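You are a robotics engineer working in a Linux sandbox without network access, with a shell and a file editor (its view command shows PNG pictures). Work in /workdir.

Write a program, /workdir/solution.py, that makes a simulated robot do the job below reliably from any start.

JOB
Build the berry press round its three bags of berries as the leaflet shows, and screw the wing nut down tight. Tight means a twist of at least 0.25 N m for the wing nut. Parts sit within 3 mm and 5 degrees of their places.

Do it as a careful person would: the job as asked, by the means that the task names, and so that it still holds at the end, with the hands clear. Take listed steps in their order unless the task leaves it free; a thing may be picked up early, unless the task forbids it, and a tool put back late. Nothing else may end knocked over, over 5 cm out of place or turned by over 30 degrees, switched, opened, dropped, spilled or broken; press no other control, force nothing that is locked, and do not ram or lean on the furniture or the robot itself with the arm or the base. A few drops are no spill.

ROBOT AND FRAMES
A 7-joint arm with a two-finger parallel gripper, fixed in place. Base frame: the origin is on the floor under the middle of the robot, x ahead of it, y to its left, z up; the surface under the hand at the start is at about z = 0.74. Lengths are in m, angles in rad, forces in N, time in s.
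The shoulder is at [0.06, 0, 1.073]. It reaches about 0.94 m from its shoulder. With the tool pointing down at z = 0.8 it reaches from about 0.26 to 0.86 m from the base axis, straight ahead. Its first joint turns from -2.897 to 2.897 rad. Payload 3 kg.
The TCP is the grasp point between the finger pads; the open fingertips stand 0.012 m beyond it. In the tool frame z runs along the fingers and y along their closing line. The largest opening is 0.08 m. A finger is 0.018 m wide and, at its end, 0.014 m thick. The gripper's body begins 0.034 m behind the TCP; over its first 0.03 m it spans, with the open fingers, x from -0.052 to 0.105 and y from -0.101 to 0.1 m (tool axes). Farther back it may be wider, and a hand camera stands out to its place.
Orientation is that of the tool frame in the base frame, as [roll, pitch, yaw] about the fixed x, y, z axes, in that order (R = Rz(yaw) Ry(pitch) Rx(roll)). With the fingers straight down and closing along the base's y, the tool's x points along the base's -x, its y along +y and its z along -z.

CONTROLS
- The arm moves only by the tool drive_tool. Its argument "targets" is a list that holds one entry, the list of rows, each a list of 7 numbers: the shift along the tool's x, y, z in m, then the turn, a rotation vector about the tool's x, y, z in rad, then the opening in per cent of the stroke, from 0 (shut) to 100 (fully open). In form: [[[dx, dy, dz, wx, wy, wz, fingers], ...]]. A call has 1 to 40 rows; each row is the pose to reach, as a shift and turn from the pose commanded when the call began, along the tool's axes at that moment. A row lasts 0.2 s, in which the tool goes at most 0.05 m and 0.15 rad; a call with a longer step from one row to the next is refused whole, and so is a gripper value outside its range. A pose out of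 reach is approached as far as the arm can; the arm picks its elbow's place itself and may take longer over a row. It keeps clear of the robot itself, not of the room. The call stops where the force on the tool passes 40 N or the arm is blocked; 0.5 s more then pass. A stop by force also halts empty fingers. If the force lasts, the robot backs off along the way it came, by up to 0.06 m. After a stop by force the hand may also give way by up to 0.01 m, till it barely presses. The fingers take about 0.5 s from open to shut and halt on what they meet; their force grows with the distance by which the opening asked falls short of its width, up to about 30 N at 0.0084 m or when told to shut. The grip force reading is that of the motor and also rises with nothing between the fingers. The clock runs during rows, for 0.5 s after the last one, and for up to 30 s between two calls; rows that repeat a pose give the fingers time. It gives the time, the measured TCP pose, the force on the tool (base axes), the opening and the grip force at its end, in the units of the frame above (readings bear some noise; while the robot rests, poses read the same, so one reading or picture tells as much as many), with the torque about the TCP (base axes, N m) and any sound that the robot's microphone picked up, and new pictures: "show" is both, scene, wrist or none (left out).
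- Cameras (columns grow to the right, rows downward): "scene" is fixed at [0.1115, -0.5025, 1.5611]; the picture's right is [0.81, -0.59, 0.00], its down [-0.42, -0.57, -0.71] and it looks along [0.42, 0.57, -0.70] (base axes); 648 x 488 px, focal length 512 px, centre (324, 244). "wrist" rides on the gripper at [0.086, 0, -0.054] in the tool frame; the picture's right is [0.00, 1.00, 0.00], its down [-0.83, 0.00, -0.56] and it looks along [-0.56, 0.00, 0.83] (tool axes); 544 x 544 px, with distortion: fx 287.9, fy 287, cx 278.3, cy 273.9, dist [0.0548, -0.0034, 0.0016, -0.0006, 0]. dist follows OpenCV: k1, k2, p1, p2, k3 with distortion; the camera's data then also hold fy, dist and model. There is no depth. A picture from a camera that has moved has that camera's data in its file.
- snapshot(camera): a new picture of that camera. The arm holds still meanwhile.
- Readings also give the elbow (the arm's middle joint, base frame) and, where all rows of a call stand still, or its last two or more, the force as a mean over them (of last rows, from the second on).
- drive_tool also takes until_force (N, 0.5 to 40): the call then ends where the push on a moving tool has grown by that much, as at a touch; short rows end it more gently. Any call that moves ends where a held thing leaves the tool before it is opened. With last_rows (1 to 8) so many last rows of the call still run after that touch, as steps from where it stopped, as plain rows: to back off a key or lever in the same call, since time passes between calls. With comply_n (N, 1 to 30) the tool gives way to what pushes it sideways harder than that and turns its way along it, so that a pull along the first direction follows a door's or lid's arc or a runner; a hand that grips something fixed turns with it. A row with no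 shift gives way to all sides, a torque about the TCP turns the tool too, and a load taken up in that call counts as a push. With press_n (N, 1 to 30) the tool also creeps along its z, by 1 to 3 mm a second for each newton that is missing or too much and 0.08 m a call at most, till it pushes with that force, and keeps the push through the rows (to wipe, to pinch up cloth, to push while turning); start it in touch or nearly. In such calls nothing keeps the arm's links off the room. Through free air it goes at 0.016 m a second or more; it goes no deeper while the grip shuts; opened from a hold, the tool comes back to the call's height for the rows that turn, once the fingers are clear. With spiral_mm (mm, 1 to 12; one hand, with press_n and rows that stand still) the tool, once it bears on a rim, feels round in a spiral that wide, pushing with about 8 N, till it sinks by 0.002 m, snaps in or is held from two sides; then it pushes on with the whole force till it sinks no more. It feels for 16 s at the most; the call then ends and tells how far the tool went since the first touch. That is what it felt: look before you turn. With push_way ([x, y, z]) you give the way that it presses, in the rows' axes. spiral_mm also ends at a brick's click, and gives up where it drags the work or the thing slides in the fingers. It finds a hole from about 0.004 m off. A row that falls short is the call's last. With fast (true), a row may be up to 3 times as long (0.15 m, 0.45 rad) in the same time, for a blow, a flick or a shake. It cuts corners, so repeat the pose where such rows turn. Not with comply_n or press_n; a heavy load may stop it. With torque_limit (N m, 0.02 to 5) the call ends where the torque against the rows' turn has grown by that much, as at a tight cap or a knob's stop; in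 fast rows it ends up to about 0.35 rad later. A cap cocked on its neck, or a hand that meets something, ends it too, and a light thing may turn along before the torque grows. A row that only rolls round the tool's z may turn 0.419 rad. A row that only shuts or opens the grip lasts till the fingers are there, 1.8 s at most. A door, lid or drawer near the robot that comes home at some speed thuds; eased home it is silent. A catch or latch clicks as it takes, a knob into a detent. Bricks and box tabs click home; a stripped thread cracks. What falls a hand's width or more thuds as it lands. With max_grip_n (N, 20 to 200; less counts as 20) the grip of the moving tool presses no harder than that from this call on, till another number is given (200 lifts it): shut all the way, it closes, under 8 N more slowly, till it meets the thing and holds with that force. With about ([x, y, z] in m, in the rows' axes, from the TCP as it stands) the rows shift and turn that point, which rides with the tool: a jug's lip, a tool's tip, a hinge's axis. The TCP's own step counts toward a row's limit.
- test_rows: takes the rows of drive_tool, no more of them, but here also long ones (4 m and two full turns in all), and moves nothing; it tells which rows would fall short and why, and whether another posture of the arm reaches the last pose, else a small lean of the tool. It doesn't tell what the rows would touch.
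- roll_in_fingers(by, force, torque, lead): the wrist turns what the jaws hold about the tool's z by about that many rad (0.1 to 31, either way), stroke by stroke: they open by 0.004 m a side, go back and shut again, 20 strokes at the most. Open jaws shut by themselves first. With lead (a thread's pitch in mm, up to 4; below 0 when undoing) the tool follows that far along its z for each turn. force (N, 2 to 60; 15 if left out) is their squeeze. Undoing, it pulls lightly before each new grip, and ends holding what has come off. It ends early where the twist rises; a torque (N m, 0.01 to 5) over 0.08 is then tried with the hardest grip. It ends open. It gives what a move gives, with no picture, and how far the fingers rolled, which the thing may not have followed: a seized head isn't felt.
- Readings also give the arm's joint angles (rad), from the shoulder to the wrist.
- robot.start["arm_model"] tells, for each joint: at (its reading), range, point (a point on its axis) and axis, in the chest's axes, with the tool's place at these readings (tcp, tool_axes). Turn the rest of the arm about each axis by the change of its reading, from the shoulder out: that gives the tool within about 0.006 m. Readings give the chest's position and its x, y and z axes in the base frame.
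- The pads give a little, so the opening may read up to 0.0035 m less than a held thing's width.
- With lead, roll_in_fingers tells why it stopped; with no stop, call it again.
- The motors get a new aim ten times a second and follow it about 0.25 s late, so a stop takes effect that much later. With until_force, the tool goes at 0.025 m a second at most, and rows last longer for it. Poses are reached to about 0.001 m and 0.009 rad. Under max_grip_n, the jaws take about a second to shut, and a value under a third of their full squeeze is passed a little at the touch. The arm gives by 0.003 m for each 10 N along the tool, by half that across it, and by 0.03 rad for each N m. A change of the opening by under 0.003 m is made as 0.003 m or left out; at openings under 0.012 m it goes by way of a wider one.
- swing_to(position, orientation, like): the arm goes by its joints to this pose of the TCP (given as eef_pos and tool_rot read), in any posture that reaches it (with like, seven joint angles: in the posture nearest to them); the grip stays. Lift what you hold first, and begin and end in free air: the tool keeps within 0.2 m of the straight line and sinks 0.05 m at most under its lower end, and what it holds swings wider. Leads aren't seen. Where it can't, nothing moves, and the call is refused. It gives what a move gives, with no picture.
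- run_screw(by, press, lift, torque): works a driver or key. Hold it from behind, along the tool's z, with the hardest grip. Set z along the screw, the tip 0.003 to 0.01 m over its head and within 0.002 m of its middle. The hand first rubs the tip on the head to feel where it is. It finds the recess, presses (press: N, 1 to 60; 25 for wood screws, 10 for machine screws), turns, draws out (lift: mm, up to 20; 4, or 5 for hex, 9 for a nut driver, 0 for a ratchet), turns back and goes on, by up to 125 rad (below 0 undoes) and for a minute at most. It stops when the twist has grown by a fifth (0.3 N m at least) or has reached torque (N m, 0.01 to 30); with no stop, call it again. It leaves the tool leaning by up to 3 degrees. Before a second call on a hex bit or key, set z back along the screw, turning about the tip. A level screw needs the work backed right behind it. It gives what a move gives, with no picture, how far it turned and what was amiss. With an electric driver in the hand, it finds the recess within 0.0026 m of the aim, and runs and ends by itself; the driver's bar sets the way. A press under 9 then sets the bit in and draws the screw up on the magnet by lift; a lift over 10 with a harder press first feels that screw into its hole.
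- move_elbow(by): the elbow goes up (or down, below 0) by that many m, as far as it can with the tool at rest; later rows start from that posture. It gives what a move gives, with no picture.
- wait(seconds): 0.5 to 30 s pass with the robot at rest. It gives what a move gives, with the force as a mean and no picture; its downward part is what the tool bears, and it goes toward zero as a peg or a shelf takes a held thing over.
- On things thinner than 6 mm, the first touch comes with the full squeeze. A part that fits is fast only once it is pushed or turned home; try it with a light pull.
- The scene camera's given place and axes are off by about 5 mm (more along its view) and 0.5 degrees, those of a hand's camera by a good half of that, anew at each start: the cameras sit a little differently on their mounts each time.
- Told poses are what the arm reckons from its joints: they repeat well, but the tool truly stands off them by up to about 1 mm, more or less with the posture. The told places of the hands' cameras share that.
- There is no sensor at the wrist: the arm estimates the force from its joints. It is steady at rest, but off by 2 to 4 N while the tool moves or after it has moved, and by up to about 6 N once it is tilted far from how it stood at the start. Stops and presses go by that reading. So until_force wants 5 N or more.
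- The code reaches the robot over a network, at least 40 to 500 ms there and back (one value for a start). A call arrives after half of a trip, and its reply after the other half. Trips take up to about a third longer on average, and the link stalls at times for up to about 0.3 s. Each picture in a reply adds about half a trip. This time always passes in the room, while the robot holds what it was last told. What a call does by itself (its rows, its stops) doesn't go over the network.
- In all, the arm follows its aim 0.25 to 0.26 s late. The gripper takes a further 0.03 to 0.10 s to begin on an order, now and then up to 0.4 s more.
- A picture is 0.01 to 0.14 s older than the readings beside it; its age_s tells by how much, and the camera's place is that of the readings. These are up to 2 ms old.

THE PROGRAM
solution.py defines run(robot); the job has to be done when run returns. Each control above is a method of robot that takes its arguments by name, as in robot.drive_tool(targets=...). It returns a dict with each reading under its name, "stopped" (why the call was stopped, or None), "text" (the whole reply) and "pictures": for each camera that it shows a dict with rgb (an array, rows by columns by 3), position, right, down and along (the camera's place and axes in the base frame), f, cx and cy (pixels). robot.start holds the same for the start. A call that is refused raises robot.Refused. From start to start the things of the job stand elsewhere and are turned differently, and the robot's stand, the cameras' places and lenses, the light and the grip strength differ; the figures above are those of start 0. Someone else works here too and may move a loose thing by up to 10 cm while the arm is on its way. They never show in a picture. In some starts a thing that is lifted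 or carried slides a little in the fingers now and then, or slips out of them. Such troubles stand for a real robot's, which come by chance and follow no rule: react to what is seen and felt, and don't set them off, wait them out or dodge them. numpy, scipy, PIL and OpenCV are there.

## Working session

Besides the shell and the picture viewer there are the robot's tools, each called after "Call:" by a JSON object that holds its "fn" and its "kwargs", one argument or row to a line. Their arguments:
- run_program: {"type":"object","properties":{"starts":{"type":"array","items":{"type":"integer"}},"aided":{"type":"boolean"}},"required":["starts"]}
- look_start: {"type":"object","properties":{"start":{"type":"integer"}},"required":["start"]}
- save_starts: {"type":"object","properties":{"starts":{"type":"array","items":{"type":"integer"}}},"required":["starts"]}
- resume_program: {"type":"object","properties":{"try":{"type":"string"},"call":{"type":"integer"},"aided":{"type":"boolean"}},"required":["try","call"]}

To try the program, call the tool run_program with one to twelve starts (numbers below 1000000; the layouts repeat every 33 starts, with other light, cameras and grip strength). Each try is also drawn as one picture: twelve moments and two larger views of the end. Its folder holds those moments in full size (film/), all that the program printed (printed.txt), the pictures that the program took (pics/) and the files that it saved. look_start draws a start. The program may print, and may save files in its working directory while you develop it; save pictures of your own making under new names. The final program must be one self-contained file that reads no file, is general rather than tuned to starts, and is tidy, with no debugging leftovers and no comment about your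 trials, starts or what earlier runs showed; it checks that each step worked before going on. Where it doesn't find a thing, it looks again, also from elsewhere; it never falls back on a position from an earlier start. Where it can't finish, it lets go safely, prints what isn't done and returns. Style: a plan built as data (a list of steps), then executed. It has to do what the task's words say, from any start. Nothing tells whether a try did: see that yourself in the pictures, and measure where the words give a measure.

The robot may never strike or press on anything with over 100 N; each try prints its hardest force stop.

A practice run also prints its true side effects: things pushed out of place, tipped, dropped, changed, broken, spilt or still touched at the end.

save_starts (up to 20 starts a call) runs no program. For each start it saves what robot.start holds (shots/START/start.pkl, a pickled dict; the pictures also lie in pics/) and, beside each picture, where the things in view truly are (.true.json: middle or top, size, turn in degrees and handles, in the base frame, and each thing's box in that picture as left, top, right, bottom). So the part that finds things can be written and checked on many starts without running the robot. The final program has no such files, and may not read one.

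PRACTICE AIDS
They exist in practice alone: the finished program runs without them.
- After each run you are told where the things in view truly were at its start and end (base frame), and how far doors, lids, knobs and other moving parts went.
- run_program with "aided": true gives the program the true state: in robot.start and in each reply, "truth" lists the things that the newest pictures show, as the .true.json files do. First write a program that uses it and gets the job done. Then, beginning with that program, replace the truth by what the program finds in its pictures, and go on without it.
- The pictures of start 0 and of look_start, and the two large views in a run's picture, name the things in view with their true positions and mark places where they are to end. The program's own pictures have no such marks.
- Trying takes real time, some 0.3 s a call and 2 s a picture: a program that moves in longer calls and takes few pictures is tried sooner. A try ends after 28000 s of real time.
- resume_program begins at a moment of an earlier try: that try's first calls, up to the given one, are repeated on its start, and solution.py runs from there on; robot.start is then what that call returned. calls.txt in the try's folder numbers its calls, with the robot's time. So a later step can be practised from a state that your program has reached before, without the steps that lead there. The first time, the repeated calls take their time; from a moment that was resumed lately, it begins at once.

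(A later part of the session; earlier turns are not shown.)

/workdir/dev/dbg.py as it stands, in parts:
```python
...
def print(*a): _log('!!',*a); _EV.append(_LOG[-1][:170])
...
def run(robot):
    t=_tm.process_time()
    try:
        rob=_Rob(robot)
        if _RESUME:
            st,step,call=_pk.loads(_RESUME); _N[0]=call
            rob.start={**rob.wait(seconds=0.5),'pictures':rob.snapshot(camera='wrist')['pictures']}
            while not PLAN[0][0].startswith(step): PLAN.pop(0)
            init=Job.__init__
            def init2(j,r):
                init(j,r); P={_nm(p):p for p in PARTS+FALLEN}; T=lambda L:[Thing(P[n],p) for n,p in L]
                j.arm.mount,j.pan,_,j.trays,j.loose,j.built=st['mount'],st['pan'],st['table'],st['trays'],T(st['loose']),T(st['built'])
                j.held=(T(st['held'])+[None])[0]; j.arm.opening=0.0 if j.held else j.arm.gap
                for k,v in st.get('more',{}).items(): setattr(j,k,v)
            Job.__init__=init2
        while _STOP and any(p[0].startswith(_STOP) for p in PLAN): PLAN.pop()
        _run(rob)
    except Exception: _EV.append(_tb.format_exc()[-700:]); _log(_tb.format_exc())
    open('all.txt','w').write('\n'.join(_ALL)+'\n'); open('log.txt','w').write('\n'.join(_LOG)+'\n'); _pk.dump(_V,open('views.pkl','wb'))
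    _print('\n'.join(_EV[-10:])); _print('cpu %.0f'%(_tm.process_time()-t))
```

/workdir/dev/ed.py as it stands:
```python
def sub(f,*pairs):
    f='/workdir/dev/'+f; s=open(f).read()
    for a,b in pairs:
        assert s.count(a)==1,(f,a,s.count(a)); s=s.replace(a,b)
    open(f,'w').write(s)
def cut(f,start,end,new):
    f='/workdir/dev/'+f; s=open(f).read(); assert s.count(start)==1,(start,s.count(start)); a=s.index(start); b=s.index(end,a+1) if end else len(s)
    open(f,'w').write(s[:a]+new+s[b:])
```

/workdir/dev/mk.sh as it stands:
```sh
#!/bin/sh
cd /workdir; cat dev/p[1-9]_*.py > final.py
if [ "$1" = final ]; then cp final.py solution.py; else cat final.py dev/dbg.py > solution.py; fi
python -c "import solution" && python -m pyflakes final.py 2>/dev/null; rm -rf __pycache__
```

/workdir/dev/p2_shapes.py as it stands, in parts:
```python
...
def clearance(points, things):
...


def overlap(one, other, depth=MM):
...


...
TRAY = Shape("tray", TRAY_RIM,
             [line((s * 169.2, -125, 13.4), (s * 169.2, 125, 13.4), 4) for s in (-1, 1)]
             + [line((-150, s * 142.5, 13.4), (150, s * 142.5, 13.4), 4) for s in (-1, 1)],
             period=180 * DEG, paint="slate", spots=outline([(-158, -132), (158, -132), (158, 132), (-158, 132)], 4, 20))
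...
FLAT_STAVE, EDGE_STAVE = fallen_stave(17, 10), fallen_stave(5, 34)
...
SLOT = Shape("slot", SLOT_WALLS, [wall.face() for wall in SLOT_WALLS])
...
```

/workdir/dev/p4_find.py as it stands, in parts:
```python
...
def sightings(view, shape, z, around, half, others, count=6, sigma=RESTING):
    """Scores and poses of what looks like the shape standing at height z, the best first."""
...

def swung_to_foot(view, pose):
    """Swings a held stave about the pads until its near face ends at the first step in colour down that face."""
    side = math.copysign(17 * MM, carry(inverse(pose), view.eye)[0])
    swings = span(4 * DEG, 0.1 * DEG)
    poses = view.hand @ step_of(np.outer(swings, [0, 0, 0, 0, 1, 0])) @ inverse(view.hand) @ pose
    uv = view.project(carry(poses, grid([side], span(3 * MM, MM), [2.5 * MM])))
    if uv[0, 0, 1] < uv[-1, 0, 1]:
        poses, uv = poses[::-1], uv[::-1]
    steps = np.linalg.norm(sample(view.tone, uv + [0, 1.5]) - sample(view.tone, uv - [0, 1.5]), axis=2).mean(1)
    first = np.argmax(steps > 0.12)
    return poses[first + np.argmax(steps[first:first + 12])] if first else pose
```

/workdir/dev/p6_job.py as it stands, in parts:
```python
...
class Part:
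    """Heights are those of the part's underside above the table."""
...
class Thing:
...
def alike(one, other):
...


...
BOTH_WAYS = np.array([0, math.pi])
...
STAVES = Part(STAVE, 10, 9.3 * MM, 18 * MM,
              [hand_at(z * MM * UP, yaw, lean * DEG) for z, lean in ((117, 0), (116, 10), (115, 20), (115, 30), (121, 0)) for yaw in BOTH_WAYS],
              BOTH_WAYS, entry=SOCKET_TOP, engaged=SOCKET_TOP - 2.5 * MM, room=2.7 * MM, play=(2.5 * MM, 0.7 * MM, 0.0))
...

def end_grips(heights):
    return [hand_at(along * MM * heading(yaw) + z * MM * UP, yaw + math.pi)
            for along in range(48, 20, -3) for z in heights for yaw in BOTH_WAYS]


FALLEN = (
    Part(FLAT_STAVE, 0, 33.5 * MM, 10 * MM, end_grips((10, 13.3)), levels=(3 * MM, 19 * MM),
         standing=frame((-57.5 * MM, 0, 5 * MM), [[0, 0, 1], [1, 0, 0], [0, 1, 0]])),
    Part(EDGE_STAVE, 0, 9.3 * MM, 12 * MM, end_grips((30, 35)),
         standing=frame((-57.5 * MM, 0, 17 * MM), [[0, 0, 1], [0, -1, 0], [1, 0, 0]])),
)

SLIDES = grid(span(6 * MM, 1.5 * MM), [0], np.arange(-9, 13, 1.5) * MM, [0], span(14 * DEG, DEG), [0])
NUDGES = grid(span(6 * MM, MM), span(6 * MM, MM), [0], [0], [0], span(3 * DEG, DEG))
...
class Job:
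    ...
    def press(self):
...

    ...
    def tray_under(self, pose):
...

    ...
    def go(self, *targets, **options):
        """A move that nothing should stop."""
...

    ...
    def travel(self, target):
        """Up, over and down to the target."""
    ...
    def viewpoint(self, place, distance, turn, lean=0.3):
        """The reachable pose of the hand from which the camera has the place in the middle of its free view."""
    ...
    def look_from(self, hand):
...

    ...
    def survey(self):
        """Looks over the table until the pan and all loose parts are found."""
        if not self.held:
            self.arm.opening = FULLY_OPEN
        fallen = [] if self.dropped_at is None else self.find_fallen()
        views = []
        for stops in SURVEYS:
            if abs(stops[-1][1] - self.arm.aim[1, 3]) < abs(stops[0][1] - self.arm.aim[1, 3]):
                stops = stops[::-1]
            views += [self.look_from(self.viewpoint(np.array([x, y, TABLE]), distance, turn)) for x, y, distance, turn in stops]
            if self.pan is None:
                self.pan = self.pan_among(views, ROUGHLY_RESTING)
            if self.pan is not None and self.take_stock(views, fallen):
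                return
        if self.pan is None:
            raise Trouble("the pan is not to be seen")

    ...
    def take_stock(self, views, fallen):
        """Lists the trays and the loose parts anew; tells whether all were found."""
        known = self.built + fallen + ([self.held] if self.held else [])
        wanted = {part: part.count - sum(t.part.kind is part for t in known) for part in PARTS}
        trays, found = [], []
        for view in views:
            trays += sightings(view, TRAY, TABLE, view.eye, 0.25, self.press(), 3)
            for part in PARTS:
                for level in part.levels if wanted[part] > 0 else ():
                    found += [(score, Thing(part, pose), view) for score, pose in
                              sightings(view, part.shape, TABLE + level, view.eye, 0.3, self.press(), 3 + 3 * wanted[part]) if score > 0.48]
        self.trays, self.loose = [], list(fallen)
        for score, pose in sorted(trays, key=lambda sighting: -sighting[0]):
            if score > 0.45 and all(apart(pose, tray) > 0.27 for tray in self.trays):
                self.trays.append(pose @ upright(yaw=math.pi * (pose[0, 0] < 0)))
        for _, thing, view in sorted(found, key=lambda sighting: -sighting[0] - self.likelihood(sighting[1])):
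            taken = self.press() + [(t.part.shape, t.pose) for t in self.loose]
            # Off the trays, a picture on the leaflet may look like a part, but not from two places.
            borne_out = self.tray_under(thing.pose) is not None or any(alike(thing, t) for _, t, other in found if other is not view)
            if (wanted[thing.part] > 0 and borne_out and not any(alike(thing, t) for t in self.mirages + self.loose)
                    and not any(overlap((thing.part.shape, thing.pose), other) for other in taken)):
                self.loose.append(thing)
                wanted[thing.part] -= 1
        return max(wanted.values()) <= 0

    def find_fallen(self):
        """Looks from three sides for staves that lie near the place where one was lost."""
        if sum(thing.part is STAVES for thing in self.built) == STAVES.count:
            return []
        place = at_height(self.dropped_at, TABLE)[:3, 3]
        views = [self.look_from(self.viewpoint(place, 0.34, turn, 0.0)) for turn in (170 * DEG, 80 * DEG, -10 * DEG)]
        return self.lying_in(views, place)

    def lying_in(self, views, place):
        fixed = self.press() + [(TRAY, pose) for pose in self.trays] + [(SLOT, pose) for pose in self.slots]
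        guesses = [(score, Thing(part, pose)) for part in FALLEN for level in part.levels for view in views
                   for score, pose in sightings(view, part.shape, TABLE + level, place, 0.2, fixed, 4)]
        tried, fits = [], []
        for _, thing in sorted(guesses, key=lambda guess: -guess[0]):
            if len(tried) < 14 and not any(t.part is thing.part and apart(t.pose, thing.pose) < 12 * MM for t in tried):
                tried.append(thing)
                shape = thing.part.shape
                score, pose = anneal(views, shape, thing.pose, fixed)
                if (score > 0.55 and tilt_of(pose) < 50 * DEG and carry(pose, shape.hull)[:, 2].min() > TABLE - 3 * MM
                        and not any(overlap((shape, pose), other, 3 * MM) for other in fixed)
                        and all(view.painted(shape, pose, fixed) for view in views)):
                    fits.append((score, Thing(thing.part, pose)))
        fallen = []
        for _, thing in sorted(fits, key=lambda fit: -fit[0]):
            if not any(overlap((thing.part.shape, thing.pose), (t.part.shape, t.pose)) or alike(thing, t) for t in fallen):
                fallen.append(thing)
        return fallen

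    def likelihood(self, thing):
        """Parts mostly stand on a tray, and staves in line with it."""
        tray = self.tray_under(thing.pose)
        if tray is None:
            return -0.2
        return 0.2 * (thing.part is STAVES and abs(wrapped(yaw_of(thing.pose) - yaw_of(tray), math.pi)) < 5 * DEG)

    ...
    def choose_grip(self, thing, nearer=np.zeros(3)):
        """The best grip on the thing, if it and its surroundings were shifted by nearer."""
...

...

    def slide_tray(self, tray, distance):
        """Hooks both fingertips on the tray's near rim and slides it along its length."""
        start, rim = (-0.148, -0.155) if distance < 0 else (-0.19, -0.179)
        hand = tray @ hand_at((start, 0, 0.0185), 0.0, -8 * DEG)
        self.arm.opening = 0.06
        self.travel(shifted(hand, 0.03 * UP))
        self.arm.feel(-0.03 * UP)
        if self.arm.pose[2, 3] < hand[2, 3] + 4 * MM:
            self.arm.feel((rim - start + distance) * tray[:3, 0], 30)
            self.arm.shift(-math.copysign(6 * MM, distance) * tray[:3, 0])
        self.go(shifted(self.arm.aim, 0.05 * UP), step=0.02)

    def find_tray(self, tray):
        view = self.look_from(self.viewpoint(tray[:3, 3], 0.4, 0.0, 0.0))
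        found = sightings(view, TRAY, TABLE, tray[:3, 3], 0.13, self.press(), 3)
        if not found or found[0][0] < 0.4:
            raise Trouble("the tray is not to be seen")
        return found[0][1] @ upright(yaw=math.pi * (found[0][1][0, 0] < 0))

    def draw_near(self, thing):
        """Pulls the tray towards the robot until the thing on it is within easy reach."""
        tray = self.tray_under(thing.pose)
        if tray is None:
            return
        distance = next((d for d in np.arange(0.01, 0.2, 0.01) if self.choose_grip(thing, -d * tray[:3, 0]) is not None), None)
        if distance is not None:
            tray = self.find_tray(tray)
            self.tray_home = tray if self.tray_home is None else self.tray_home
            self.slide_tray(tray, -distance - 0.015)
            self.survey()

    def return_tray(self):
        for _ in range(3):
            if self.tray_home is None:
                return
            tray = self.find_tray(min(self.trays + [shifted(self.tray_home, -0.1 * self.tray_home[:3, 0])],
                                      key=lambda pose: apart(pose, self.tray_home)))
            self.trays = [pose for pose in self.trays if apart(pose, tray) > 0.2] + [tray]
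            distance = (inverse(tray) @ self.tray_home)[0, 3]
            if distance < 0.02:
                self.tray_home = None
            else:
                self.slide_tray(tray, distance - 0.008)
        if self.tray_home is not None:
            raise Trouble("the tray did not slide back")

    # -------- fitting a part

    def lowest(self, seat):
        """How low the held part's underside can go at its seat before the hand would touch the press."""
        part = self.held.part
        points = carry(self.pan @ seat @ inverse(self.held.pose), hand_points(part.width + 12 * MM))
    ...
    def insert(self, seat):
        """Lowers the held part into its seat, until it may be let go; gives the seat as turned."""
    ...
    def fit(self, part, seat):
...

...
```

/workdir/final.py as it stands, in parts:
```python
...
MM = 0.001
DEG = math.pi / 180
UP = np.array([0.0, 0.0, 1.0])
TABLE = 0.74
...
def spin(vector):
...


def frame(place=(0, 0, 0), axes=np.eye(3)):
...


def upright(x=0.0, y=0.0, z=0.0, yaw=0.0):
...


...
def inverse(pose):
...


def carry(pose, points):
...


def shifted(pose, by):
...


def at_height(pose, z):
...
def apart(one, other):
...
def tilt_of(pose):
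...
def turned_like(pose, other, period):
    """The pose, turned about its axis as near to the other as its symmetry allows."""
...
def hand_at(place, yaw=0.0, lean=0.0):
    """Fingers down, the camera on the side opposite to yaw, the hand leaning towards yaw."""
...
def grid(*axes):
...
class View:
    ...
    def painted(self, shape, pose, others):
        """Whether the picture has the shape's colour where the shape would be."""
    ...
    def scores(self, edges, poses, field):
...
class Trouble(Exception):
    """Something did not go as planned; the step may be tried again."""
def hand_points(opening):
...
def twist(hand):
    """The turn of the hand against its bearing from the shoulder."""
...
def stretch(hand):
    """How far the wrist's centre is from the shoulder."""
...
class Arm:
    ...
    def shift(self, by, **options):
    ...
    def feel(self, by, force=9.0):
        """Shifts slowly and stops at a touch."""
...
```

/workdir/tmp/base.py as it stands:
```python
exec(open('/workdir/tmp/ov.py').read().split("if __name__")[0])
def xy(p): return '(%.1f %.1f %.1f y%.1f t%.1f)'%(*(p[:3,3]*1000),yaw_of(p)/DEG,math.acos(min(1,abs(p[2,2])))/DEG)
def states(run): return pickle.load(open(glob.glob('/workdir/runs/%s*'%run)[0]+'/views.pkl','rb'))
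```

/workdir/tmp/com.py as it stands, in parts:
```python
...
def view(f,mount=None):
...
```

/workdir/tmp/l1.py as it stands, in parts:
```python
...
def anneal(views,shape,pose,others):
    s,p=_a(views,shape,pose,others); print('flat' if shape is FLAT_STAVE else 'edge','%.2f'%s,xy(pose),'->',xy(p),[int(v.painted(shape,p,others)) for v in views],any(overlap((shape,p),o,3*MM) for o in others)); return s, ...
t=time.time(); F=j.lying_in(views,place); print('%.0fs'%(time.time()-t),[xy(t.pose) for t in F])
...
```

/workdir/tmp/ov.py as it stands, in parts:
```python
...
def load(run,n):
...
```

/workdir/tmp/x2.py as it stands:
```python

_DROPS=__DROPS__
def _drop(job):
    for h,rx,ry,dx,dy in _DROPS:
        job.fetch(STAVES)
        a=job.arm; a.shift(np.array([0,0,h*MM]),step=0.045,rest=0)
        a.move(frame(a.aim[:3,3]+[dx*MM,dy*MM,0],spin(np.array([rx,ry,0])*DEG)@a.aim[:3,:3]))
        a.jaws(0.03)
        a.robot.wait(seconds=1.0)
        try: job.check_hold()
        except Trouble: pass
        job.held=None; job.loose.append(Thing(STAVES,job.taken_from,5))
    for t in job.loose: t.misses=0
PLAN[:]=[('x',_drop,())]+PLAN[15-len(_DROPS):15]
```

```bash
cd /workdir && python tmp/l1.py 029_start31 256,280,278 0.6 0.53
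```

```text
flat 0.87 (552.4 434.6 743.0 y84.3 t0.0) -> (552.3 434.3 743.8 y84.2 t2.4) [1, 1, 1] False
edge 0.69 (619.1 608.5 744.0 y-0.2 t0.0) -> (618.1 617.0 724.2 y-5.6 t21.5) [1, 1, 1] False
flat 0.73 (614.1 617.9 743.0 y175.0 t0.0) -> (616.2 616.3 741.8 y175.8 t7.3) [1, 1, 1] False
flat 0.00 (772.5 435.9 759.0 y89.9 t0.0) -> (780.0 409.8 740.2 y80.6 t29.5) [1, 0, 0] False
flat 0.00 (772.2 416.7 759.0 y89.0 t0.0) -> (777.0 394.1 751.8 y81.2 t31.6) [1, 0, 0] False
edge 0.83 (538.2 424.4 744.0 y84.1 t0.0) -> (568.8 431.9 749.6 y84.2 t89.1) [1, 1, 1] False
edge 0.64 (429.1 541.4 744.0 y85.9 t0.0) -> (413.5 553.4 715.1 y93.1 t22.3) [1, 1, 1] False
flat 0.38 (557.2 617.1 759.0 y175.3 t0.0) -> (583.1 613.4 758.1 y175.1 t31.3) [1, 1, 1] False
flat 0.69 (598.1 619.2 743.0 y175.4 t0.0) -> (614.6 615.3 747.9 y176.3 t27.4) [1, 1, 1] False
edge 0.44 (413.2 423.7 744.0 y92.0 t0.0) -> (415.2 444.7 731.9 y87.6 t12.9) [1, 1, 1] True
flat 0.73 (641.5 616.5 743.0 y176.2 t0.0) -> (616.1 616.3 741.9 y175.9 t7.3) [1, 1, 1] False
flat 0.69 (402.5 544.9 759.0 y89.9 t0.0) -> (424.5 543.0 734.8 y93.5 t76.0) [0, 1, 1] True
flat 0.31 (402.4 381.0 759.0 y90.0 t0.0) -> (407.9 400.9 733.7 y87.8 t58.2) [1, 1, 1] False
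flat 0.36 (402.4 430.9 759.0 y89.8 t0.0) -> (409.3 405.2 735.0 y87.8 t61.5) [1, 1, 1] False
22s ['(552.3 434.3 743.8 y84.2 t2.4)', '(616.1 616.3 741.9 y175.9 t7.3)']
```

```bash
cd /workdir && python - <<'E'
import sys; sys.path.insert(0,'dev')
from ed import *
cut('p6_job.py','    def find_fallen(self','    def likelihood(self','''    def find_fallen(self):
        """Looks from three sides for staves that lie near the place where one was lost."""
        if self.dropped_at is None or sum(thing.part is STAVES for thing in self.built) == STAVES.count:
            return []
        place = at_height(self.dropped_at, TABLE)[:3, 3]
        views = [self.look_from(self.viewpoint(place, 0.34, turn, 0.0)) for turn in (170 * DEG, 80 * DEG, -10 * DEG)]
        return self.lying_in(views, place)

    def lying_in(self, views, place):
        fixed = self.press() + [(TRAY, pose) for pose in self.trays] + [(SLOT, pose) for pose in self.slots]
        guesses = [(score, Thing(part, pose)) for part in FALLEN for level in part.levels for view in views
                   for score, pose in sightings(view, part.shape, TABLE + level, place, 0.2, fixed, 4)]
        tried, fits = [], []
        for _, thing in sorted(guesses, key=lambda guess: -guess[0]):
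            if len(tried) < 14 and not any(alike(thing, other) for other in tried):
                tried.append(thing)
                score, pose = anneal(views, thing.part.shape, thing.pose, fixed)
                if score > 0.55 and lies_there(views, thing.part.shape, pose, fixed):
                    fits.append((score, Thing(thing.part, pose)))
        fallen = []
        for _, thing in sorted(fits, key=lambda fit: -fit[0]):
            if not any(alike(thing, t) or overlap((thing.part.shape, thing.pose), (t.part.shape, t.pose), 3 * MM) for t in fallen):
                fallen.append(thing)
        return fallen

''')
sub('p6_job.py',("fallen = [] if self.dropped_at is None else self.find_fallen()\n        views = []","fallen, views = self.find_fallen(), []"))
sub('p4_find.py',("def swung_to_foot",'''def lies_there(views, shape, pose, others):
    """Whether a stave can lie in this pose, and has its colour and both its ends in the pictures."""
    if tilt_of(pose) > 50 * DEG or carry(pose, shape.hull)[:, 2].min() < TABLE - 3 * MM:
        return False
    ends = [shape.top[shape.top[:, 0] * side > 56 * MM] for side in (1, -1)]
    return (not any(overlap((shape, pose), other, 3 * MM) for other in others)
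            and sum(view.painted(shape, pose, others) for view in views) >= 2
            and all(max(view.scores(end, pose, view.sharp + view.soft) for view in views) > 0.6 for end in ends))


def swung_to_foot'''))
E
dev/mk.sh; sed -i "s/,any(overlap((shape,p),o,3\*MM) for o in others)); return/,lies_there(views,shape,p,others),np.round([max(v.scores(shape.top[shape.top[:,0]*k>56*MM],p,v.sharp+v.soft) for v in views) for k in (1,-1)],2)); return/" tmp/l1.py; python tmp/l1.py 029_start31 256,280,278 0.6 0.53 | cut -c1-140 | sed 's/(.*->//'; python tmp/drop.py 027_start31 9 "[(60,5,2,0,-6),(40,2,12,-8,0)]"
```

```text
flat 0.87  (552.3 434.3 743.8 y84.2 t2.4) [1, 1, 1] True [1.77 1.74]
flat 0.87  (552.3 434.3 743.8 y84.3 t2.2) [1, 1, 1] True [1.77 1.75]
edge 0.69  (618.1 617.0 724.2 y-5.6 t21.5) [1, 1, 1] False [1.47 0.73]
edge 0.70  (615.1 634.0 740.1 y-1.5 t58.4) [1, 1, 1] False [1.32 1.35]
flat 0.73  (616.2 616.3 741.8 y175.8 t7.3) [1, 1, 1] False [1.35 0.52]
flat 0.73  (616.2 616.3 741.8 y175.8 t7.3) [1, 1, 1] False [1.36 0.52]
flat 0.00  (780.0 409.8 740.2 y80.6 t29.5) [1, 0, 0] False [0. 0.]
flat 0.00  (777.0 394.1 751.8 y81.2 t31.6) [1, 0, 0] False [0.   0.27]
edge 0.83  (568.8 431.9 749.6 y84.2 t89.1) [1, 1, 1] False [0.86 1.73]
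edge 0.64  (413.5 553.4 715.1 y93.1 t22.3) [1, 1, 1] False [-0.28 -0.9 ]
edge 0.58  (413.2 537.9 715.4 y92.5 t20.9) [1, 1, 1] False [-1.12 -1.73]
flat 0.38  (583.1 613.4 758.1 y175.1 t31.3) [1, 1, 1] False [ 0.7  -0.14]
flat 0.69  (614.6 615.3 747.9 y176.3 t27.4) [1, 1, 1] True [1.01 1.67]
edge 0.44  (415.2 444.7 731.9 y87.6 t12.9) [1, 1, 1] False [-1.59 -1.3 ]
23s ['(552.3 434.3 743.8 y84.2 t2.4)', '(614.6 615.3 747.9 y176.3 t27.4)']
call 221 11 ['stave', 'hoop', 'stave', 'block', 'board', 'nut', 'washer']
```

```bash
cd /workdir && sed -i 's/for view in views) > 0.6 for end in ends/for view in views) > 0.3 for end in ends/' dev/p4_find.py && python tmp/drop.py 027_start31 9 "[(60,5,2,0,-6),(40,2,12,-8,0)]" && echo "ATTEMPTS=5" >> solution.py
```

```text
call 221 11 ['stave', 'hoop', 'stave', 'block', 'board', 'nut', 'washer']
```

Call:
{"fn": "resume_program", "kwargs": {
  "try": "027_start31",
  "call": 221
}}

```text
start 31: the program ran to its end; ended at 902 s after 149 calls; force stops 0; side effects: none; picture: runs/030_start31/film.png
truly, at the start (base frame, m): berry press pan middle [0.594, 0.152, 0.837], turned -91.0 degrees; muslin berry bag middle [0.704, 0.54, 0.783], turned -94.0 degrees; muslin berry bag middle [0.698, 0.451, 0.783], turned -94.0 degrees; muslin berry bag middle [0.691, 0.361, 0.783], turned -94.0 degrees; press stave middle [0.525, 0.563, 0.801], turned -94.0 degrees; press stave middle [0.522, 0.513, 0.801], turned -94.0 degrees; press stave middle [0.518, 0.463, 0.801], turned -94.0 degrees; press stave middle [0.515, 0.414, 0.801], turned -94.0 degrees; press stave middle [0.511, 0.364, 0.801], turned -94.0 degrees; press stave middle [0.61, 0.557, 0.801], turned -94.0 degrees; press stave middle [0.606,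 0.507, 0.801], turned -94.0 degrees; press stave middle [0.603, 0.457, 0.801], turned -94.0 degrees; press stave middle [0.599, 0.408, 0.801], turned -94.0 degrees; press stave middle [0.596, 0.358, 0.801], turned -94.0 degrees; basket hoop middle [0.621, -0.095, 0.754], turned -87.0 degrees; pressing board middle [0.46, -0.087, 0.758], turned -87.0 degrees
truly, at the end (base frame, m): berry press pan middle [0.594, 0.152, 0.837], turned -91.0 degrees; muslin berry bag middle [0.593, 0.121, 0.815], turned -34.0 degrees; muslin berry bag middle [0.644, 0.152, 0.815], turned 155.0 degrees; muslin berry bag middle [0.592, 0.184, 0.815], turned -5.0 degrees; press stave middle [0.631, 0.218, 0.833], turned -108.0 degrees; press stave middle [0.679, 0.151, 0.833], turned -1.0 degrees; press stave middle [0.63, 0.085, 0.833], turned 107.0 degrees; press stave middle [0.552, 0.112, 0.833], turned -145.0 degrees; press stave middle [0.539, 0.153, 0.833], turned 179.0 degrees; press stave middle [0.646, 0.571, 0.756], turned -94.0 degrees; press stave middle [0.588, 0.219, 0.833], turned -73.0 degrees; press stave middle [0.666, 0.192, 0.833], turned -145.0 degrees; press stave middle [0.665, 0.11, 0.833], turned -37.0 degrees; press stave middle [0.586, 0.086, 0.833], turned -109.0 degrees; basket hoop middle [0.621, -0.095, 0.754], turned -87.0 degrees; pressing board middle [0.46, -0.087, 0.758], turned -87.0 degrees
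[253 455s] !! stand stave 9 in its socket: the stave is not where it was seen
[265 508s] !! stand stave 9 in its socket: the hand cannot get at the fallen stave
[317 655s] !! stand stave 10 in its socket: the hand cannot get at the fallen stave
[329 710s] !! stand stave 10 in its socket: the hand cannot get at the fallen stave
[341 768s] !! stand stave 10 in its socket: the hand cannot get at the fallen stave
[357 842s] !! stand stave 10 in its socket: the hand cannot get at the fallen stave
[369 893s] !! stand stave 10 in its socket: the hand cannot get at the fallen stave
[370 902s] !! Not done: stand stave 10 in its socket
cpu 202
```

```bash
cd /workdir && cat > tmp/fl.sh <<'E'
#!/bin/sh
grep -v "track pan\|  held\|  in (\|track stave\|  tri \|'position'" $(ls -d runs/$1*|head -1)/log.txt | sed 's/pan (.*trays \[[^]]*\]//; s/.hoop([^)]*).,* *//; s/.block([^)]*).,* *//; s/.board([^)]*).,* *//; s/.nut([^)]*).,* *//; s/.washer([^)]*).,* *//; s/stopped in row/row/; s/; the comm.*//' | grep -v "anneal 0.[0-5]" | cut -c1-130
E
chmod +x tmp/fl.sh; tmp/fl.sh 030 | head -42; python tmp/ov.py 030 tmp/o.png 255r 257r 259r
```

```text
[222 0s]   stop {'seconds': 0.5} [0.6297, 0.2177, 0.9848] F [-0.6, -0.3, -1.8] T [0.14, -0.19, -0.18] gap 0.0211  
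[223 414s] STEP x
[227 419s]   close True stave (606.2 507.5 744.0 y176.2 t0.0) hand (607.7 511.1 931.0 y-5.2 t0.1)
[235 429s]   stop {'seconds': 1.0} [0.6068, 0.5019, 0.946] F [-0.6, -0.5, -0.5] T [0.08, -0.1, -0.04] gap 0.03  
[239 435s]   close True stave (609.9 557.3 744.0 y-4.2 t0.0) hand (610.6 559.9 929.4 y-4.2 t10.0)
[249 449s]   stop {'seconds': 1.0} [0.6016, 0.5573, 0.9245] F [-2.2, -0.8, -0.9] T [0.21, -0.37, -0.25] gap 0.0304  
[249 449s] STEP stand stave 9 in its socket
[253 455s]   close False stave (606.2 507.5 744.0 y176.2 t0.0) hand (605.6 507.8 931.2 y-4.0 t0.1)
[253 455s] !! stand stave 9 in its socket: the stave is not where it was seen
[259 467s]   anneal 0.76 (647.4 571.7 759.0 y111.1 t0.0) -> (644.6 571.3 754.2 y109.9 t16.1)
[259 467s]   anneal 0.87 (539.6 480.6 759.0 y38.5 t0.0) -> (540.4 480.4 761.0 y45.1 t17.5)
[259 467s]   anneal 0.87 (535.1 474.9 759.0 y43.5 t0.0) -> (540.4 480.4 761.0 y45.2 t17.5)
[259 467s]   anneal 0.87 (545.6 484.8 759.0 y43.3 t0.0) -> (540.4 480.4 761.0 y45.1 t17.5)
[259 467s]   anneal 0.87 (531.2 481.2 743.0 y38.9 t0.0) -> (540.4 480.4 761.0 y45.1 t17.5)
[259 467s]   anneal 0.87 (524.9 467.0 743.0 y44.1 t0.0) -> (540.4 480.4 761.0 y45.1 t17.5)
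[259 467s]   anneal 0.76 (642.6 580.8 743.0 y109.7 t0.0) -> (644.6 571.3 754.2 y109.9 t16.2)
[259 467s]   anneal 0.87 (551.9 497.9 743.0 y38.9 t0.0) -> (540.4 480.4 761.0 y45.1 t17.5)
[259 467s]   anneal 0.73 (636.2 558.1 744.0 y109.7 t0.0) -> (661.2 577.5 754.3 y109.9 t73.9)
[259 467s]   anneal 0.83 (535.4 490.3 744.0 y41.6 t0.0) -> (552.9 469.4 763.8 y45.1 t85.1)
[265 508s] stock True  ['fallen stave0(540 480 761)', 'fallen stave0(645 571 754)', 'fallen stave0(418 483 751)', ]
[265 508s] !! stand stave 9 in its socket: the hand cannot get at the fallen stave
[271 529s]   anneal 0.75 (648.0 570.8 759.0 y111.1 t0.0) -> (644.8 571.3 754.0 y109.9 t15.5)
[271 529s]   anneal 0.86 (540.0 480.9 759.0 y38.4 t0.0) -> (540.6 480.3 761.0 y45.1 t17.4)
[271 529s]   anneal 0.86 (535.7 474.7 759.0 y43.5 t0.0) -> (540.5 480.3 761.0 y45.1 t17.4)
[271 529s]   anneal 0.65 (781.0 472.0 743.0 y87.6 t0.0) -> (759.9 462.7 728.8 y86.1 t75.9)
[271 529s]   anneal 0.86 (529.5 483.0 743.0 y35.8 t0.0) -> (540.5 480.3 760.9 y45.1 t17.4)
[271 529s]   anneal 0.86 (525.6 466.9 743.0 y44.3 t0.0) -> (540.5 480.3 761.0 y45.1 t17.4)
[271 529s]   anneal 0.75 (642.8 580.4 743.0 y109.6 t0.0) -> (644.8 571.3 754.0 y109.9 t15.5)
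[271 529s]   anneal 0.84 (531.9 486.5 744.0 y41.7 t0.0) -> (552.9 469.7 761.8 y45.2 t80.7)
[271 529s]   anneal 0.83 (541.1 494.7 744.0 y41.6 t0.0) -> (548.3 465.0 764.2 y45.2 t81.8)
[277 572s] stock True  ['fallen stave0(541 480 761)', 'fallen stave0(645 571 754)', ]
[281 587s]   anneal 0.91 (540.6 480.3 761.0 y45.1 t17.4) -> (540.8 480.6 761.7 y45.1 t18.7)
[281 587s]   close True fallen stave (540.8 480.6 761.7 y45.1 t18.7) hand (527.6 466.4 850.2 y-134.8 t17.5)
[288 604s]   track fallen stave held 0.91 n 106 [-0.1  0.2  0.8] [-0.3 -0.6 -0.2]
[290 606s]   stop {'until_force': 7} [0.45, 0.3707, 0.8249] F [1.6, -0.8, 0.7] T [-0.06, 0.12, 0.23] gap 0.033 row 6: touch
[293 615s] stood (458.1 367.8 744.0 y75.9 t0.0)
[299 625s]   close True stave (459.1 367.9 744.0 y75.1 t0.0) hand (458.0 367.6 930.9 y-104.2 t0.2)
[317 655s] tap True (587.7 219.1 776.0 y17.5 t0.0)
[317 655s] STEP stand stave 10 in its socket
[317 655s] !! stand stave 10 in its socket: the hand cannot get at the fallen stave
[323 671s]   anneal 0.76 (647.6 570.8 759.0 y111.0 t0.0) -> (644.8 571.1 754.6 y109.8 t15.3)
[323 671s]   anneal 0.76 (643.0 580.7 743.0 y109.6 t0.0) -> (644.8 571.1 754.5 y109.9 t15.1)
```

View /workdir/tmp/o.png

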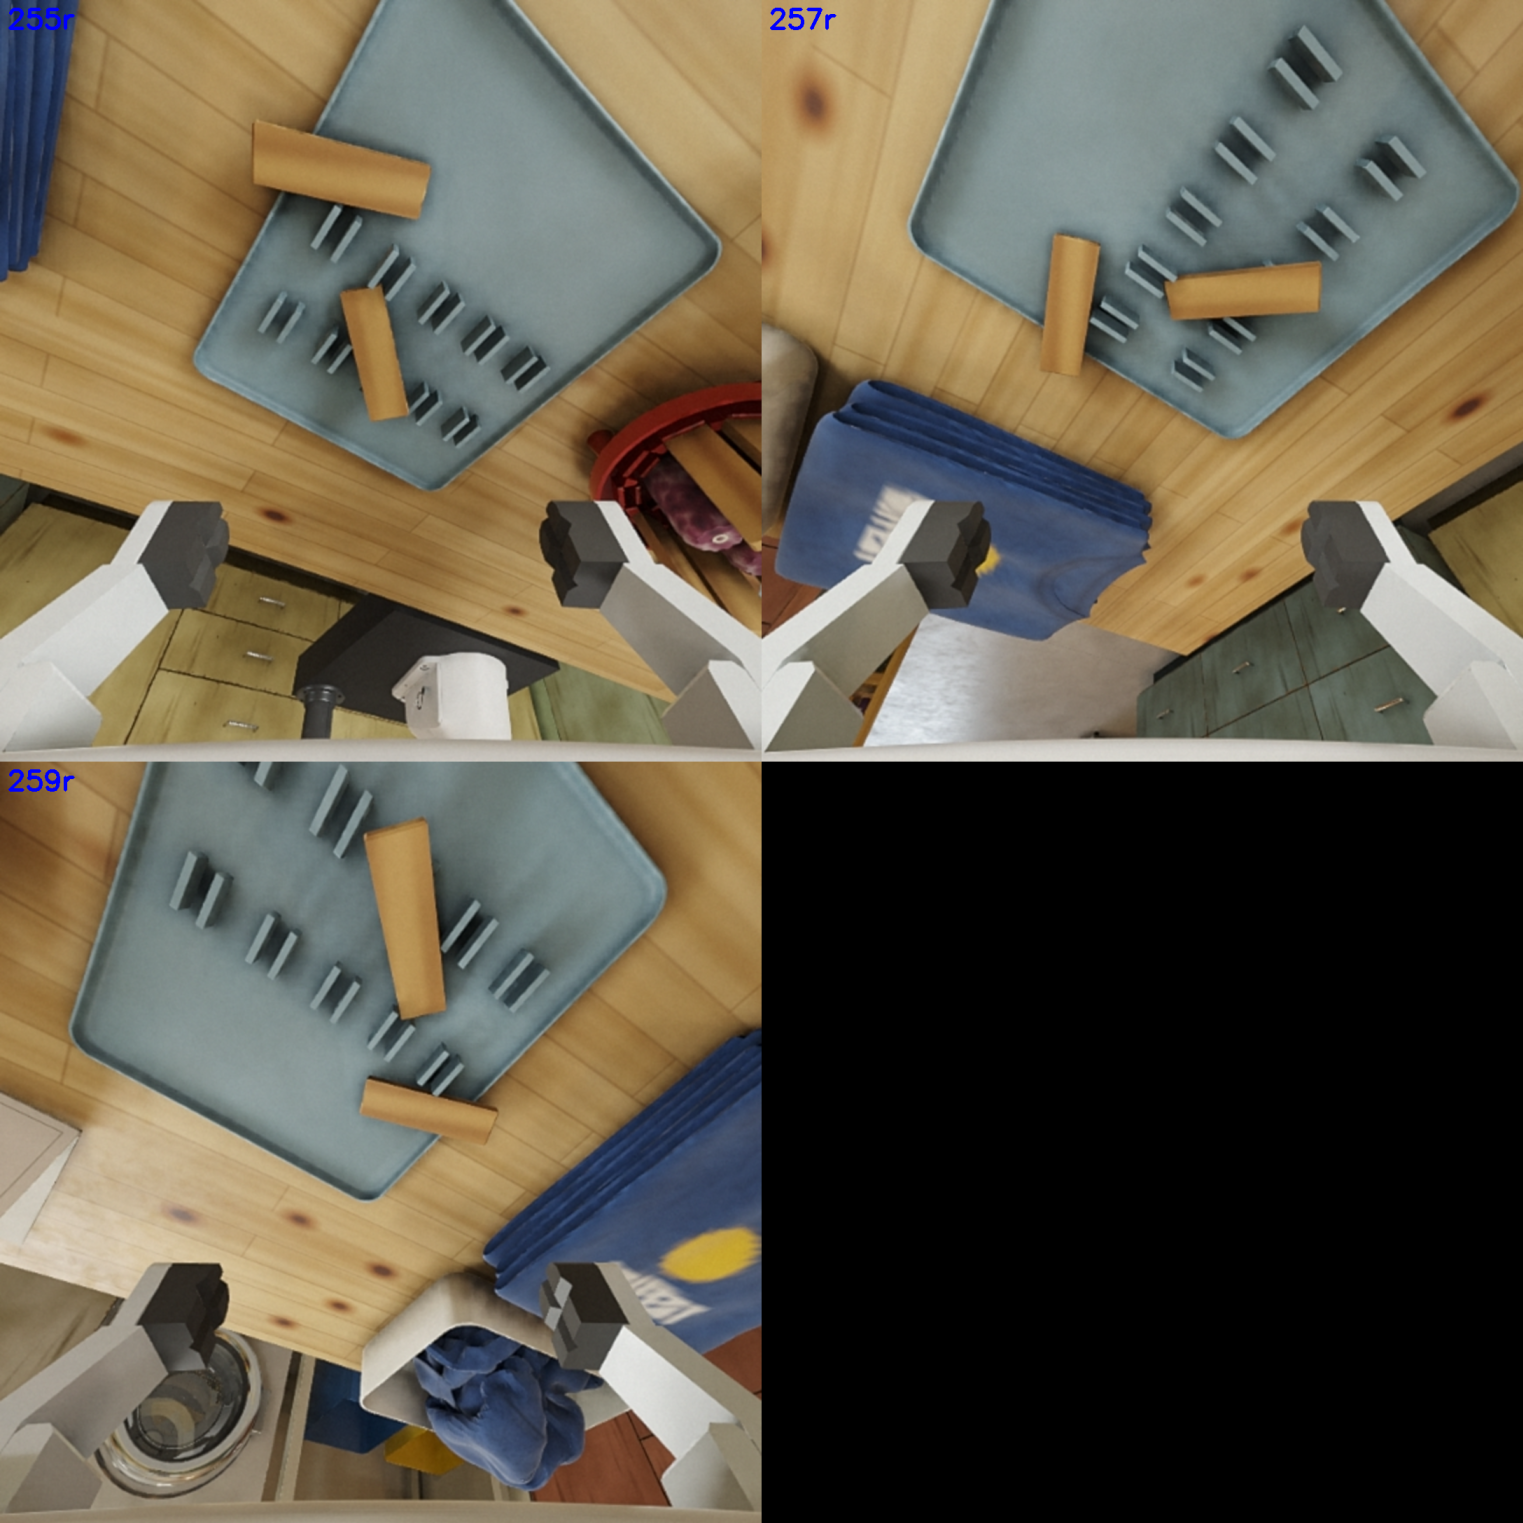

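```bash
cd /workdir && cat > tmp/g2.py <<'E'
exec(open('/workdir/tmp/base.py').read())
st=[s for s in states(sys.argv[1]) if s['n']==int(sys.argv[2])][0]
pose=[p for n,p in st['loose'] if n.startswith('fallen')][-1]; part=FALLEN[0]
print(xy(pose),'pitch %.1f roll %.1f'%(math.asin(pose[2,0])/DEG,math.asin(pose[2,1])/DEG),[xy(t) for t in st['trays']])
for g in part.grips[::3]:
    h=pose@g; P=carry(h,hand_points(part.width+part.slack))
    print(np.round(g[:3,3]*1000),'stretch %.3f twist %.0f'%(stretch(h),twist(h)/DEG),'tray %.1f slot %.1f low %.1f'%(1000*clearance(P,[(TRAY,t) for t in st['trays']]),1000*clearance(P,[(SLOT,t) for t in st['more']['slots']]),1000*(P[:,2].min()-TABLE)))
E
python tmp/g2.py 030 319 2>&1 | tail -15 || true; python - <<'E'
import pickle
print([(v['n'],[n for n,p in v['loose'] if 'fall' in n]) for v in pickle.load(open('/workdir/runs/030_start31/views.pkl','rb')) if 280<v['n']<322])
E
```

```text
Traceback (most recent call last):
  File "/workdir/tmp/g2.py", line 3, in <module>
    pose=[p for n,p in st['loose'] if n.startswith('fallen')][-1]; part=FALLEN[0]
         ~~~~~~~~~~~~~~~~~~~~~~~~~~~~~~~~~~~~~~~~~~~~~~~~~~~~^^^^
IndexError: list index out of range
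[(281, ['fallen stave0', 'fallen stave0']), (288, ['fallen stave0']), (297, ['fallen stave0']), (299, ['fallen stave0']), (305, ['fallen stave0']), (307, ['fallen stave0']), (314, ['fallen stave0']), (319, []), (321, [])]
```

```bash
cd /workdir && python tmp/g2.py 030 314
```

```text
(644.8 571.3 754.0 y109.9 t15.5) pitch 6.7 roll 13.9 ['(553.7 -143.5 740.0 y3.0 t0.0)', '(591.9 458.5 740.0 y-4.1 t0.0)']
[48.  0. 10.] stretch 0.793 twist -116 tray 8.4 slot 26.1 low 8.1
[-48.   0.  13.] stretch 0.760 twist 70 tray 14.7 slot 5.4 low 0.0
[45.  0. 13.] stretch 0.792 twist -116 tray 11.3 slot 23.6 low 10.9
[-42.   0.  10.] stretch 0.762 twist 69 tray 12.0 slot 3.3 low -2.5
[39.  0. 10.] stretch 0.790 twist -116 tray 8.2 slot 18.0 low 7.0
[-39.   0.  13.] stretch 0.763 twist 69 tray 15.6 slot 5.4 low 1.1
[36.  0. 13.] stretch 0.789 twist -116 tray 7.5 slot 15.4 low 9.9
[-33.   0.  10.] stretch 0.764 twist 69 tray 13.1 slot 3.3 low -1.4
[30.  0. 10.] stretch 0.786 twist -115 tray 2.1 slot 9.8 low 6.0
[-30.   0.  13.] stretch 0.766 twist 68 tray 16.6 slot 4.0 low 2.1
[27.  0. 13.] stretch 0.785 twist -115 tray -0.7 slot 7.1 low 8.8
[-24.   0.  10.] stretch 0.767 twist 68 tray 14.6 slot -1.5 low -0.4
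[21.  0. 10.] stretch 0.783 twist -115 tray -1.4 slot 1.6 low 4.9
[-21.   0.  13.] stretch 0.769 twist 68 tray 17.5 slot -1.3 low 3.2
```

```bash
cd /workdir && python - <<'E'
import sys; sys.path.insert(0,'dev')
from ed import *
cut('p6_job.py','def end_grips(','SLIDES = ','''def end_grips(level, backs, rolls):
    """Grips across either end of a fallen stave, with the camera beyond that end."""
    return [upright(yaw=end) @ frame((along * MM, 0, level * MM), spin([roll * DEG, 0, 0]))
            @ hand_at(np.zeros(3), math.pi, -lean * DEG) @ frame((0, 0, -back * MM))
            for end, along, back, lean, roll in grid(BOTH_WAYS, range(46, 20, -4), backs, (0, 15), rolls)]


FALLEN = (
    Part(FLAT_STAVE, 0, 34 * MM, 11 * MM, end_grips(5, (5, 8.3, 10), (-15, 0, 15)), levels=(3 * MM, 19 * MM),
         wobble=(2 * MM, 0.7 * MM, 2 * MM, 0.1, 0.05, 0.01), standing=frame((-57.5 * MM, 0, 5 * MM), [[0, 0, 1], [1, 0, 0], [0, 1, 0]])),
    Part(EDGE_STAVE, 0, 9.3 * MM, 12 * MM, end_grips(28, (2, 7), (0,)),
         standing=frame((-57.5 * MM, 0, 17 * MM), [[0, 0, 1], [0, -1, 0], [1, 0, 0]])),
)

''')
sub('p6_job.py',
("if score > 0.55 and lies_there","if score > 0.61 and lies_there"),
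("            if not any(alike(thing, t) or overlap((thing.part.shape, thing.pose), (t.part.shape, t.pose), 3 * MM) for t in fallen):\n",
 "            if not (any(alike(thing, t) for t in self.mirages + fallen)\n                    or any(overlap((thing.part.shape, thing.pose), (t.part.shape, t.pose), 3 * MM) for t in fallen)):\n"),
)
cut('p6_job.py','    def slide_tray(self','    # -------- fitting a part','''    def slide_tray(self, tray, distance):
        """Hooks both fingertips on the tray's near rim and slides it along its length; gives its new pose."""
        start, rim = (-0.148, -0.155) if distance < 0 else (-0.19, -0.179)
        hand = tray @ hand_at((start, 0, 0.0185), 0.0, -8 * DEG)
        self.arm.opening = 0.06
        self.travel(shifted(hand, 0.03 * UP))
        self.arm.feel(-0.03 * UP)
        if self.arm.pose[2, 3] < hand[2, 3] + 4 * MM:
            self.arm.feel((rim - start + distance) * tray[:3, 0], 30)
            self.arm.shift(-math.copysign(6 * MM, distance) * tray[:3, 0])
        self.go(shifted(self.arm.aim, 0.05 * UP), step=0.02)
        moved = self.find_tray(tray @ upright(distance / 2))
        self.slots = [moved @ inverse(tray) @ slot if apart(slot, tray) < 0.2 else slot for slot in self.slots]
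        return moved

    def find_tray(self, tray):
        """Measures a tray that is near the given pose."""
        view = self.look_from(self.viewpoint(tray[:3, 3], 0.4, 0.0, 0.0))
        found = sightings(view, TRAY, TABLE, tray[:3, 3], 0.13, self.press(), 3)
        if not found or found[0][0] < 0.4:
            raise Trouble("the tray is not to be seen")
        tray = turned_like(found[0][1], upright(), math.pi)
        self.trays = [pose for pose in self.trays if apart(pose, tray) > 0.25] + [tray]
        return tray

    def draw_near(self, thing):
        """Pulls the tray towards the robot until the thing on it is within easy reach."""
        tray = self.tray_under(thing.pose)
        if tray is None:
            return
        distance = next((d for d in np.arange(0.01, 0.2, 0.01) if self.choose_grip(thing, -d * tray[:3, 0]) is not None), None)
        if distance is not None:
            tray = self.find_tray(tray)
            self.tray_home = tray if self.tray_home is None else self.tray_home
            self.slide_tray(tray, -distance - 0.015)
            self.survey()

    def return_tray(self):
        if self.tray_home is None:
            return
        tray = self.find_tray(min(self.trays + [self.tray_home @ upright(-0.1)], key=lambda pose: apart(pose, self.tray_home)))
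        for _ in range(3):
            distance = (inverse(tray) @ self.tray_home)[0, 3]
            if distance < 0.02:
                self.tray_home = None
                return
            tray = self.slide_tray(tray, distance - 0.008)
        raise Trouble("the tray did not slide back")

''')
sub('p6_job.py',("self.trays.append(pose @ upright(yaw=math.pi * (pose[0, 0] < 0)))","self.trays.append(turned_like(pose, upright(), math.pi))"))
E
sed -i 's/^PLAN\[:\]=.*/PLAN[:]=[("x",_drop,())]+PLAN[15-len(_DROPS):16]; ATTEMPTS=5/' tmp/x2.py; python tmp/drop.py 027_start31 9 "[(60,5,2,0,-6),(40,2,12,-8,0)]"
```

```text
call 221 11 ['stave', 'hoop', 'stave', 'block', 'board', 'nut', 'washer']
```

Call:
{"fn": "resume_program", "kwargs": {
  "try": "027_start31",
  "call": 221
}}

```text
start 31: the program ran to its end; ended at 659 s after 114 calls; force stops 0; side effects: none; picture: runs/031_start31/film.png
truly, at the start (base frame, m): berry press pan middle [0.594, 0.152, 0.837], turned -91.0 degrees; muslin berry bag middle [0.704, 0.54, 0.783], turned -94.0 degrees; muslin berry bag middle [0.698, 0.451, 0.783], turned -94.0 degrees; muslin berry bag middle [0.691, 0.361, 0.783], turned -94.0 degrees; press stave middle [0.525, 0.563, 0.801], turned -94.0 degrees; press stave middle [0.522, 0.513, 0.801], turned -94.0 degrees; press stave middle [0.518, 0.463, 0.801], turned -94.0 degrees; press stave middle [0.515, 0.414, 0.801], turned -94.0 degrees; press stave middle [0.511, 0.364, 0.801], turned -94.0 degrees; press stave middle [0.61, 0.557, 0.801], turned -94.0 degrees; press stave middle [0.606, 0.507, 0.801], turned -94.0 degrees; press stave middle [0.603, 0.457, 0.801], turned -94.0 degrees; press stave middle [0.599, 0.408, 0.801],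 turned -94.0 degrees; press stave middle [0.596, 0.358, 0.801], turned -94.0 degrees; basket hoop middle [0.621, -0.095, 0.754], turned -87.0 degrees; pressing board middle [0.46, -0.087, 0.758], turned -87.0 degrees
truly, at the end (base frame, m): berry press pan middle [0.594, 0.152, 0.837], turned -91.0 degrees; muslin berry bag middle [0.593, 0.121, 0.815], turned -34.0 degrees; muslin berry bag middle [0.644, 0.152, 0.815], turned 155.0 degrees; muslin berry bag middle [0.592, 0.184, 0.815], turned -5.0 degrees; press stave middle [0.631, 0.218, 0.833], turned -108.0 degrees; press stave middle [0.679, 0.151, 0.833], turned -1.0 degrees; press stave middle [0.63, 0.085, 0.833], turned 107.0 degrees; press stave middle [0.552, 0.112, 0.833], turned -145.0 degrees; press stave middle [0.539, 0.153, 0.833], turned 179.0 degrees; press stave middle [0.553, 0.194, 0.834], turned 143.0 degrees; press stave middle [0.588, 0.219, 0.833], turned -73.0 degrees; press stave middle [0.666, 0.192, 0.833], turned -145.0 degrees; press stave middle [0.665, 0.11, 0.833], turned -37.0 degrees; press stave middle [0.586, 0.086, 0.833], turned -109.0 degrees; basket hoop middle [0.621, -0.095, 0.754], turned -87.0 degrees; pressing board middle [0.46, -0.087, 0.758], turned -87.0 degrees
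[255 458s] !! stand stave 9 in its socket: the stave is not where it was seen
[335 659s] !! The press is built and the wing nut is tight.
cpu 64
```

```bash
cd /workdir && dev/mk.sh && sed -i 's/_EV\[-10:\]/_EV[-6:]/' dev/dbg.py && dev/mk.sh && grep -c _RESUME=None solution.py
```

```text
1
```

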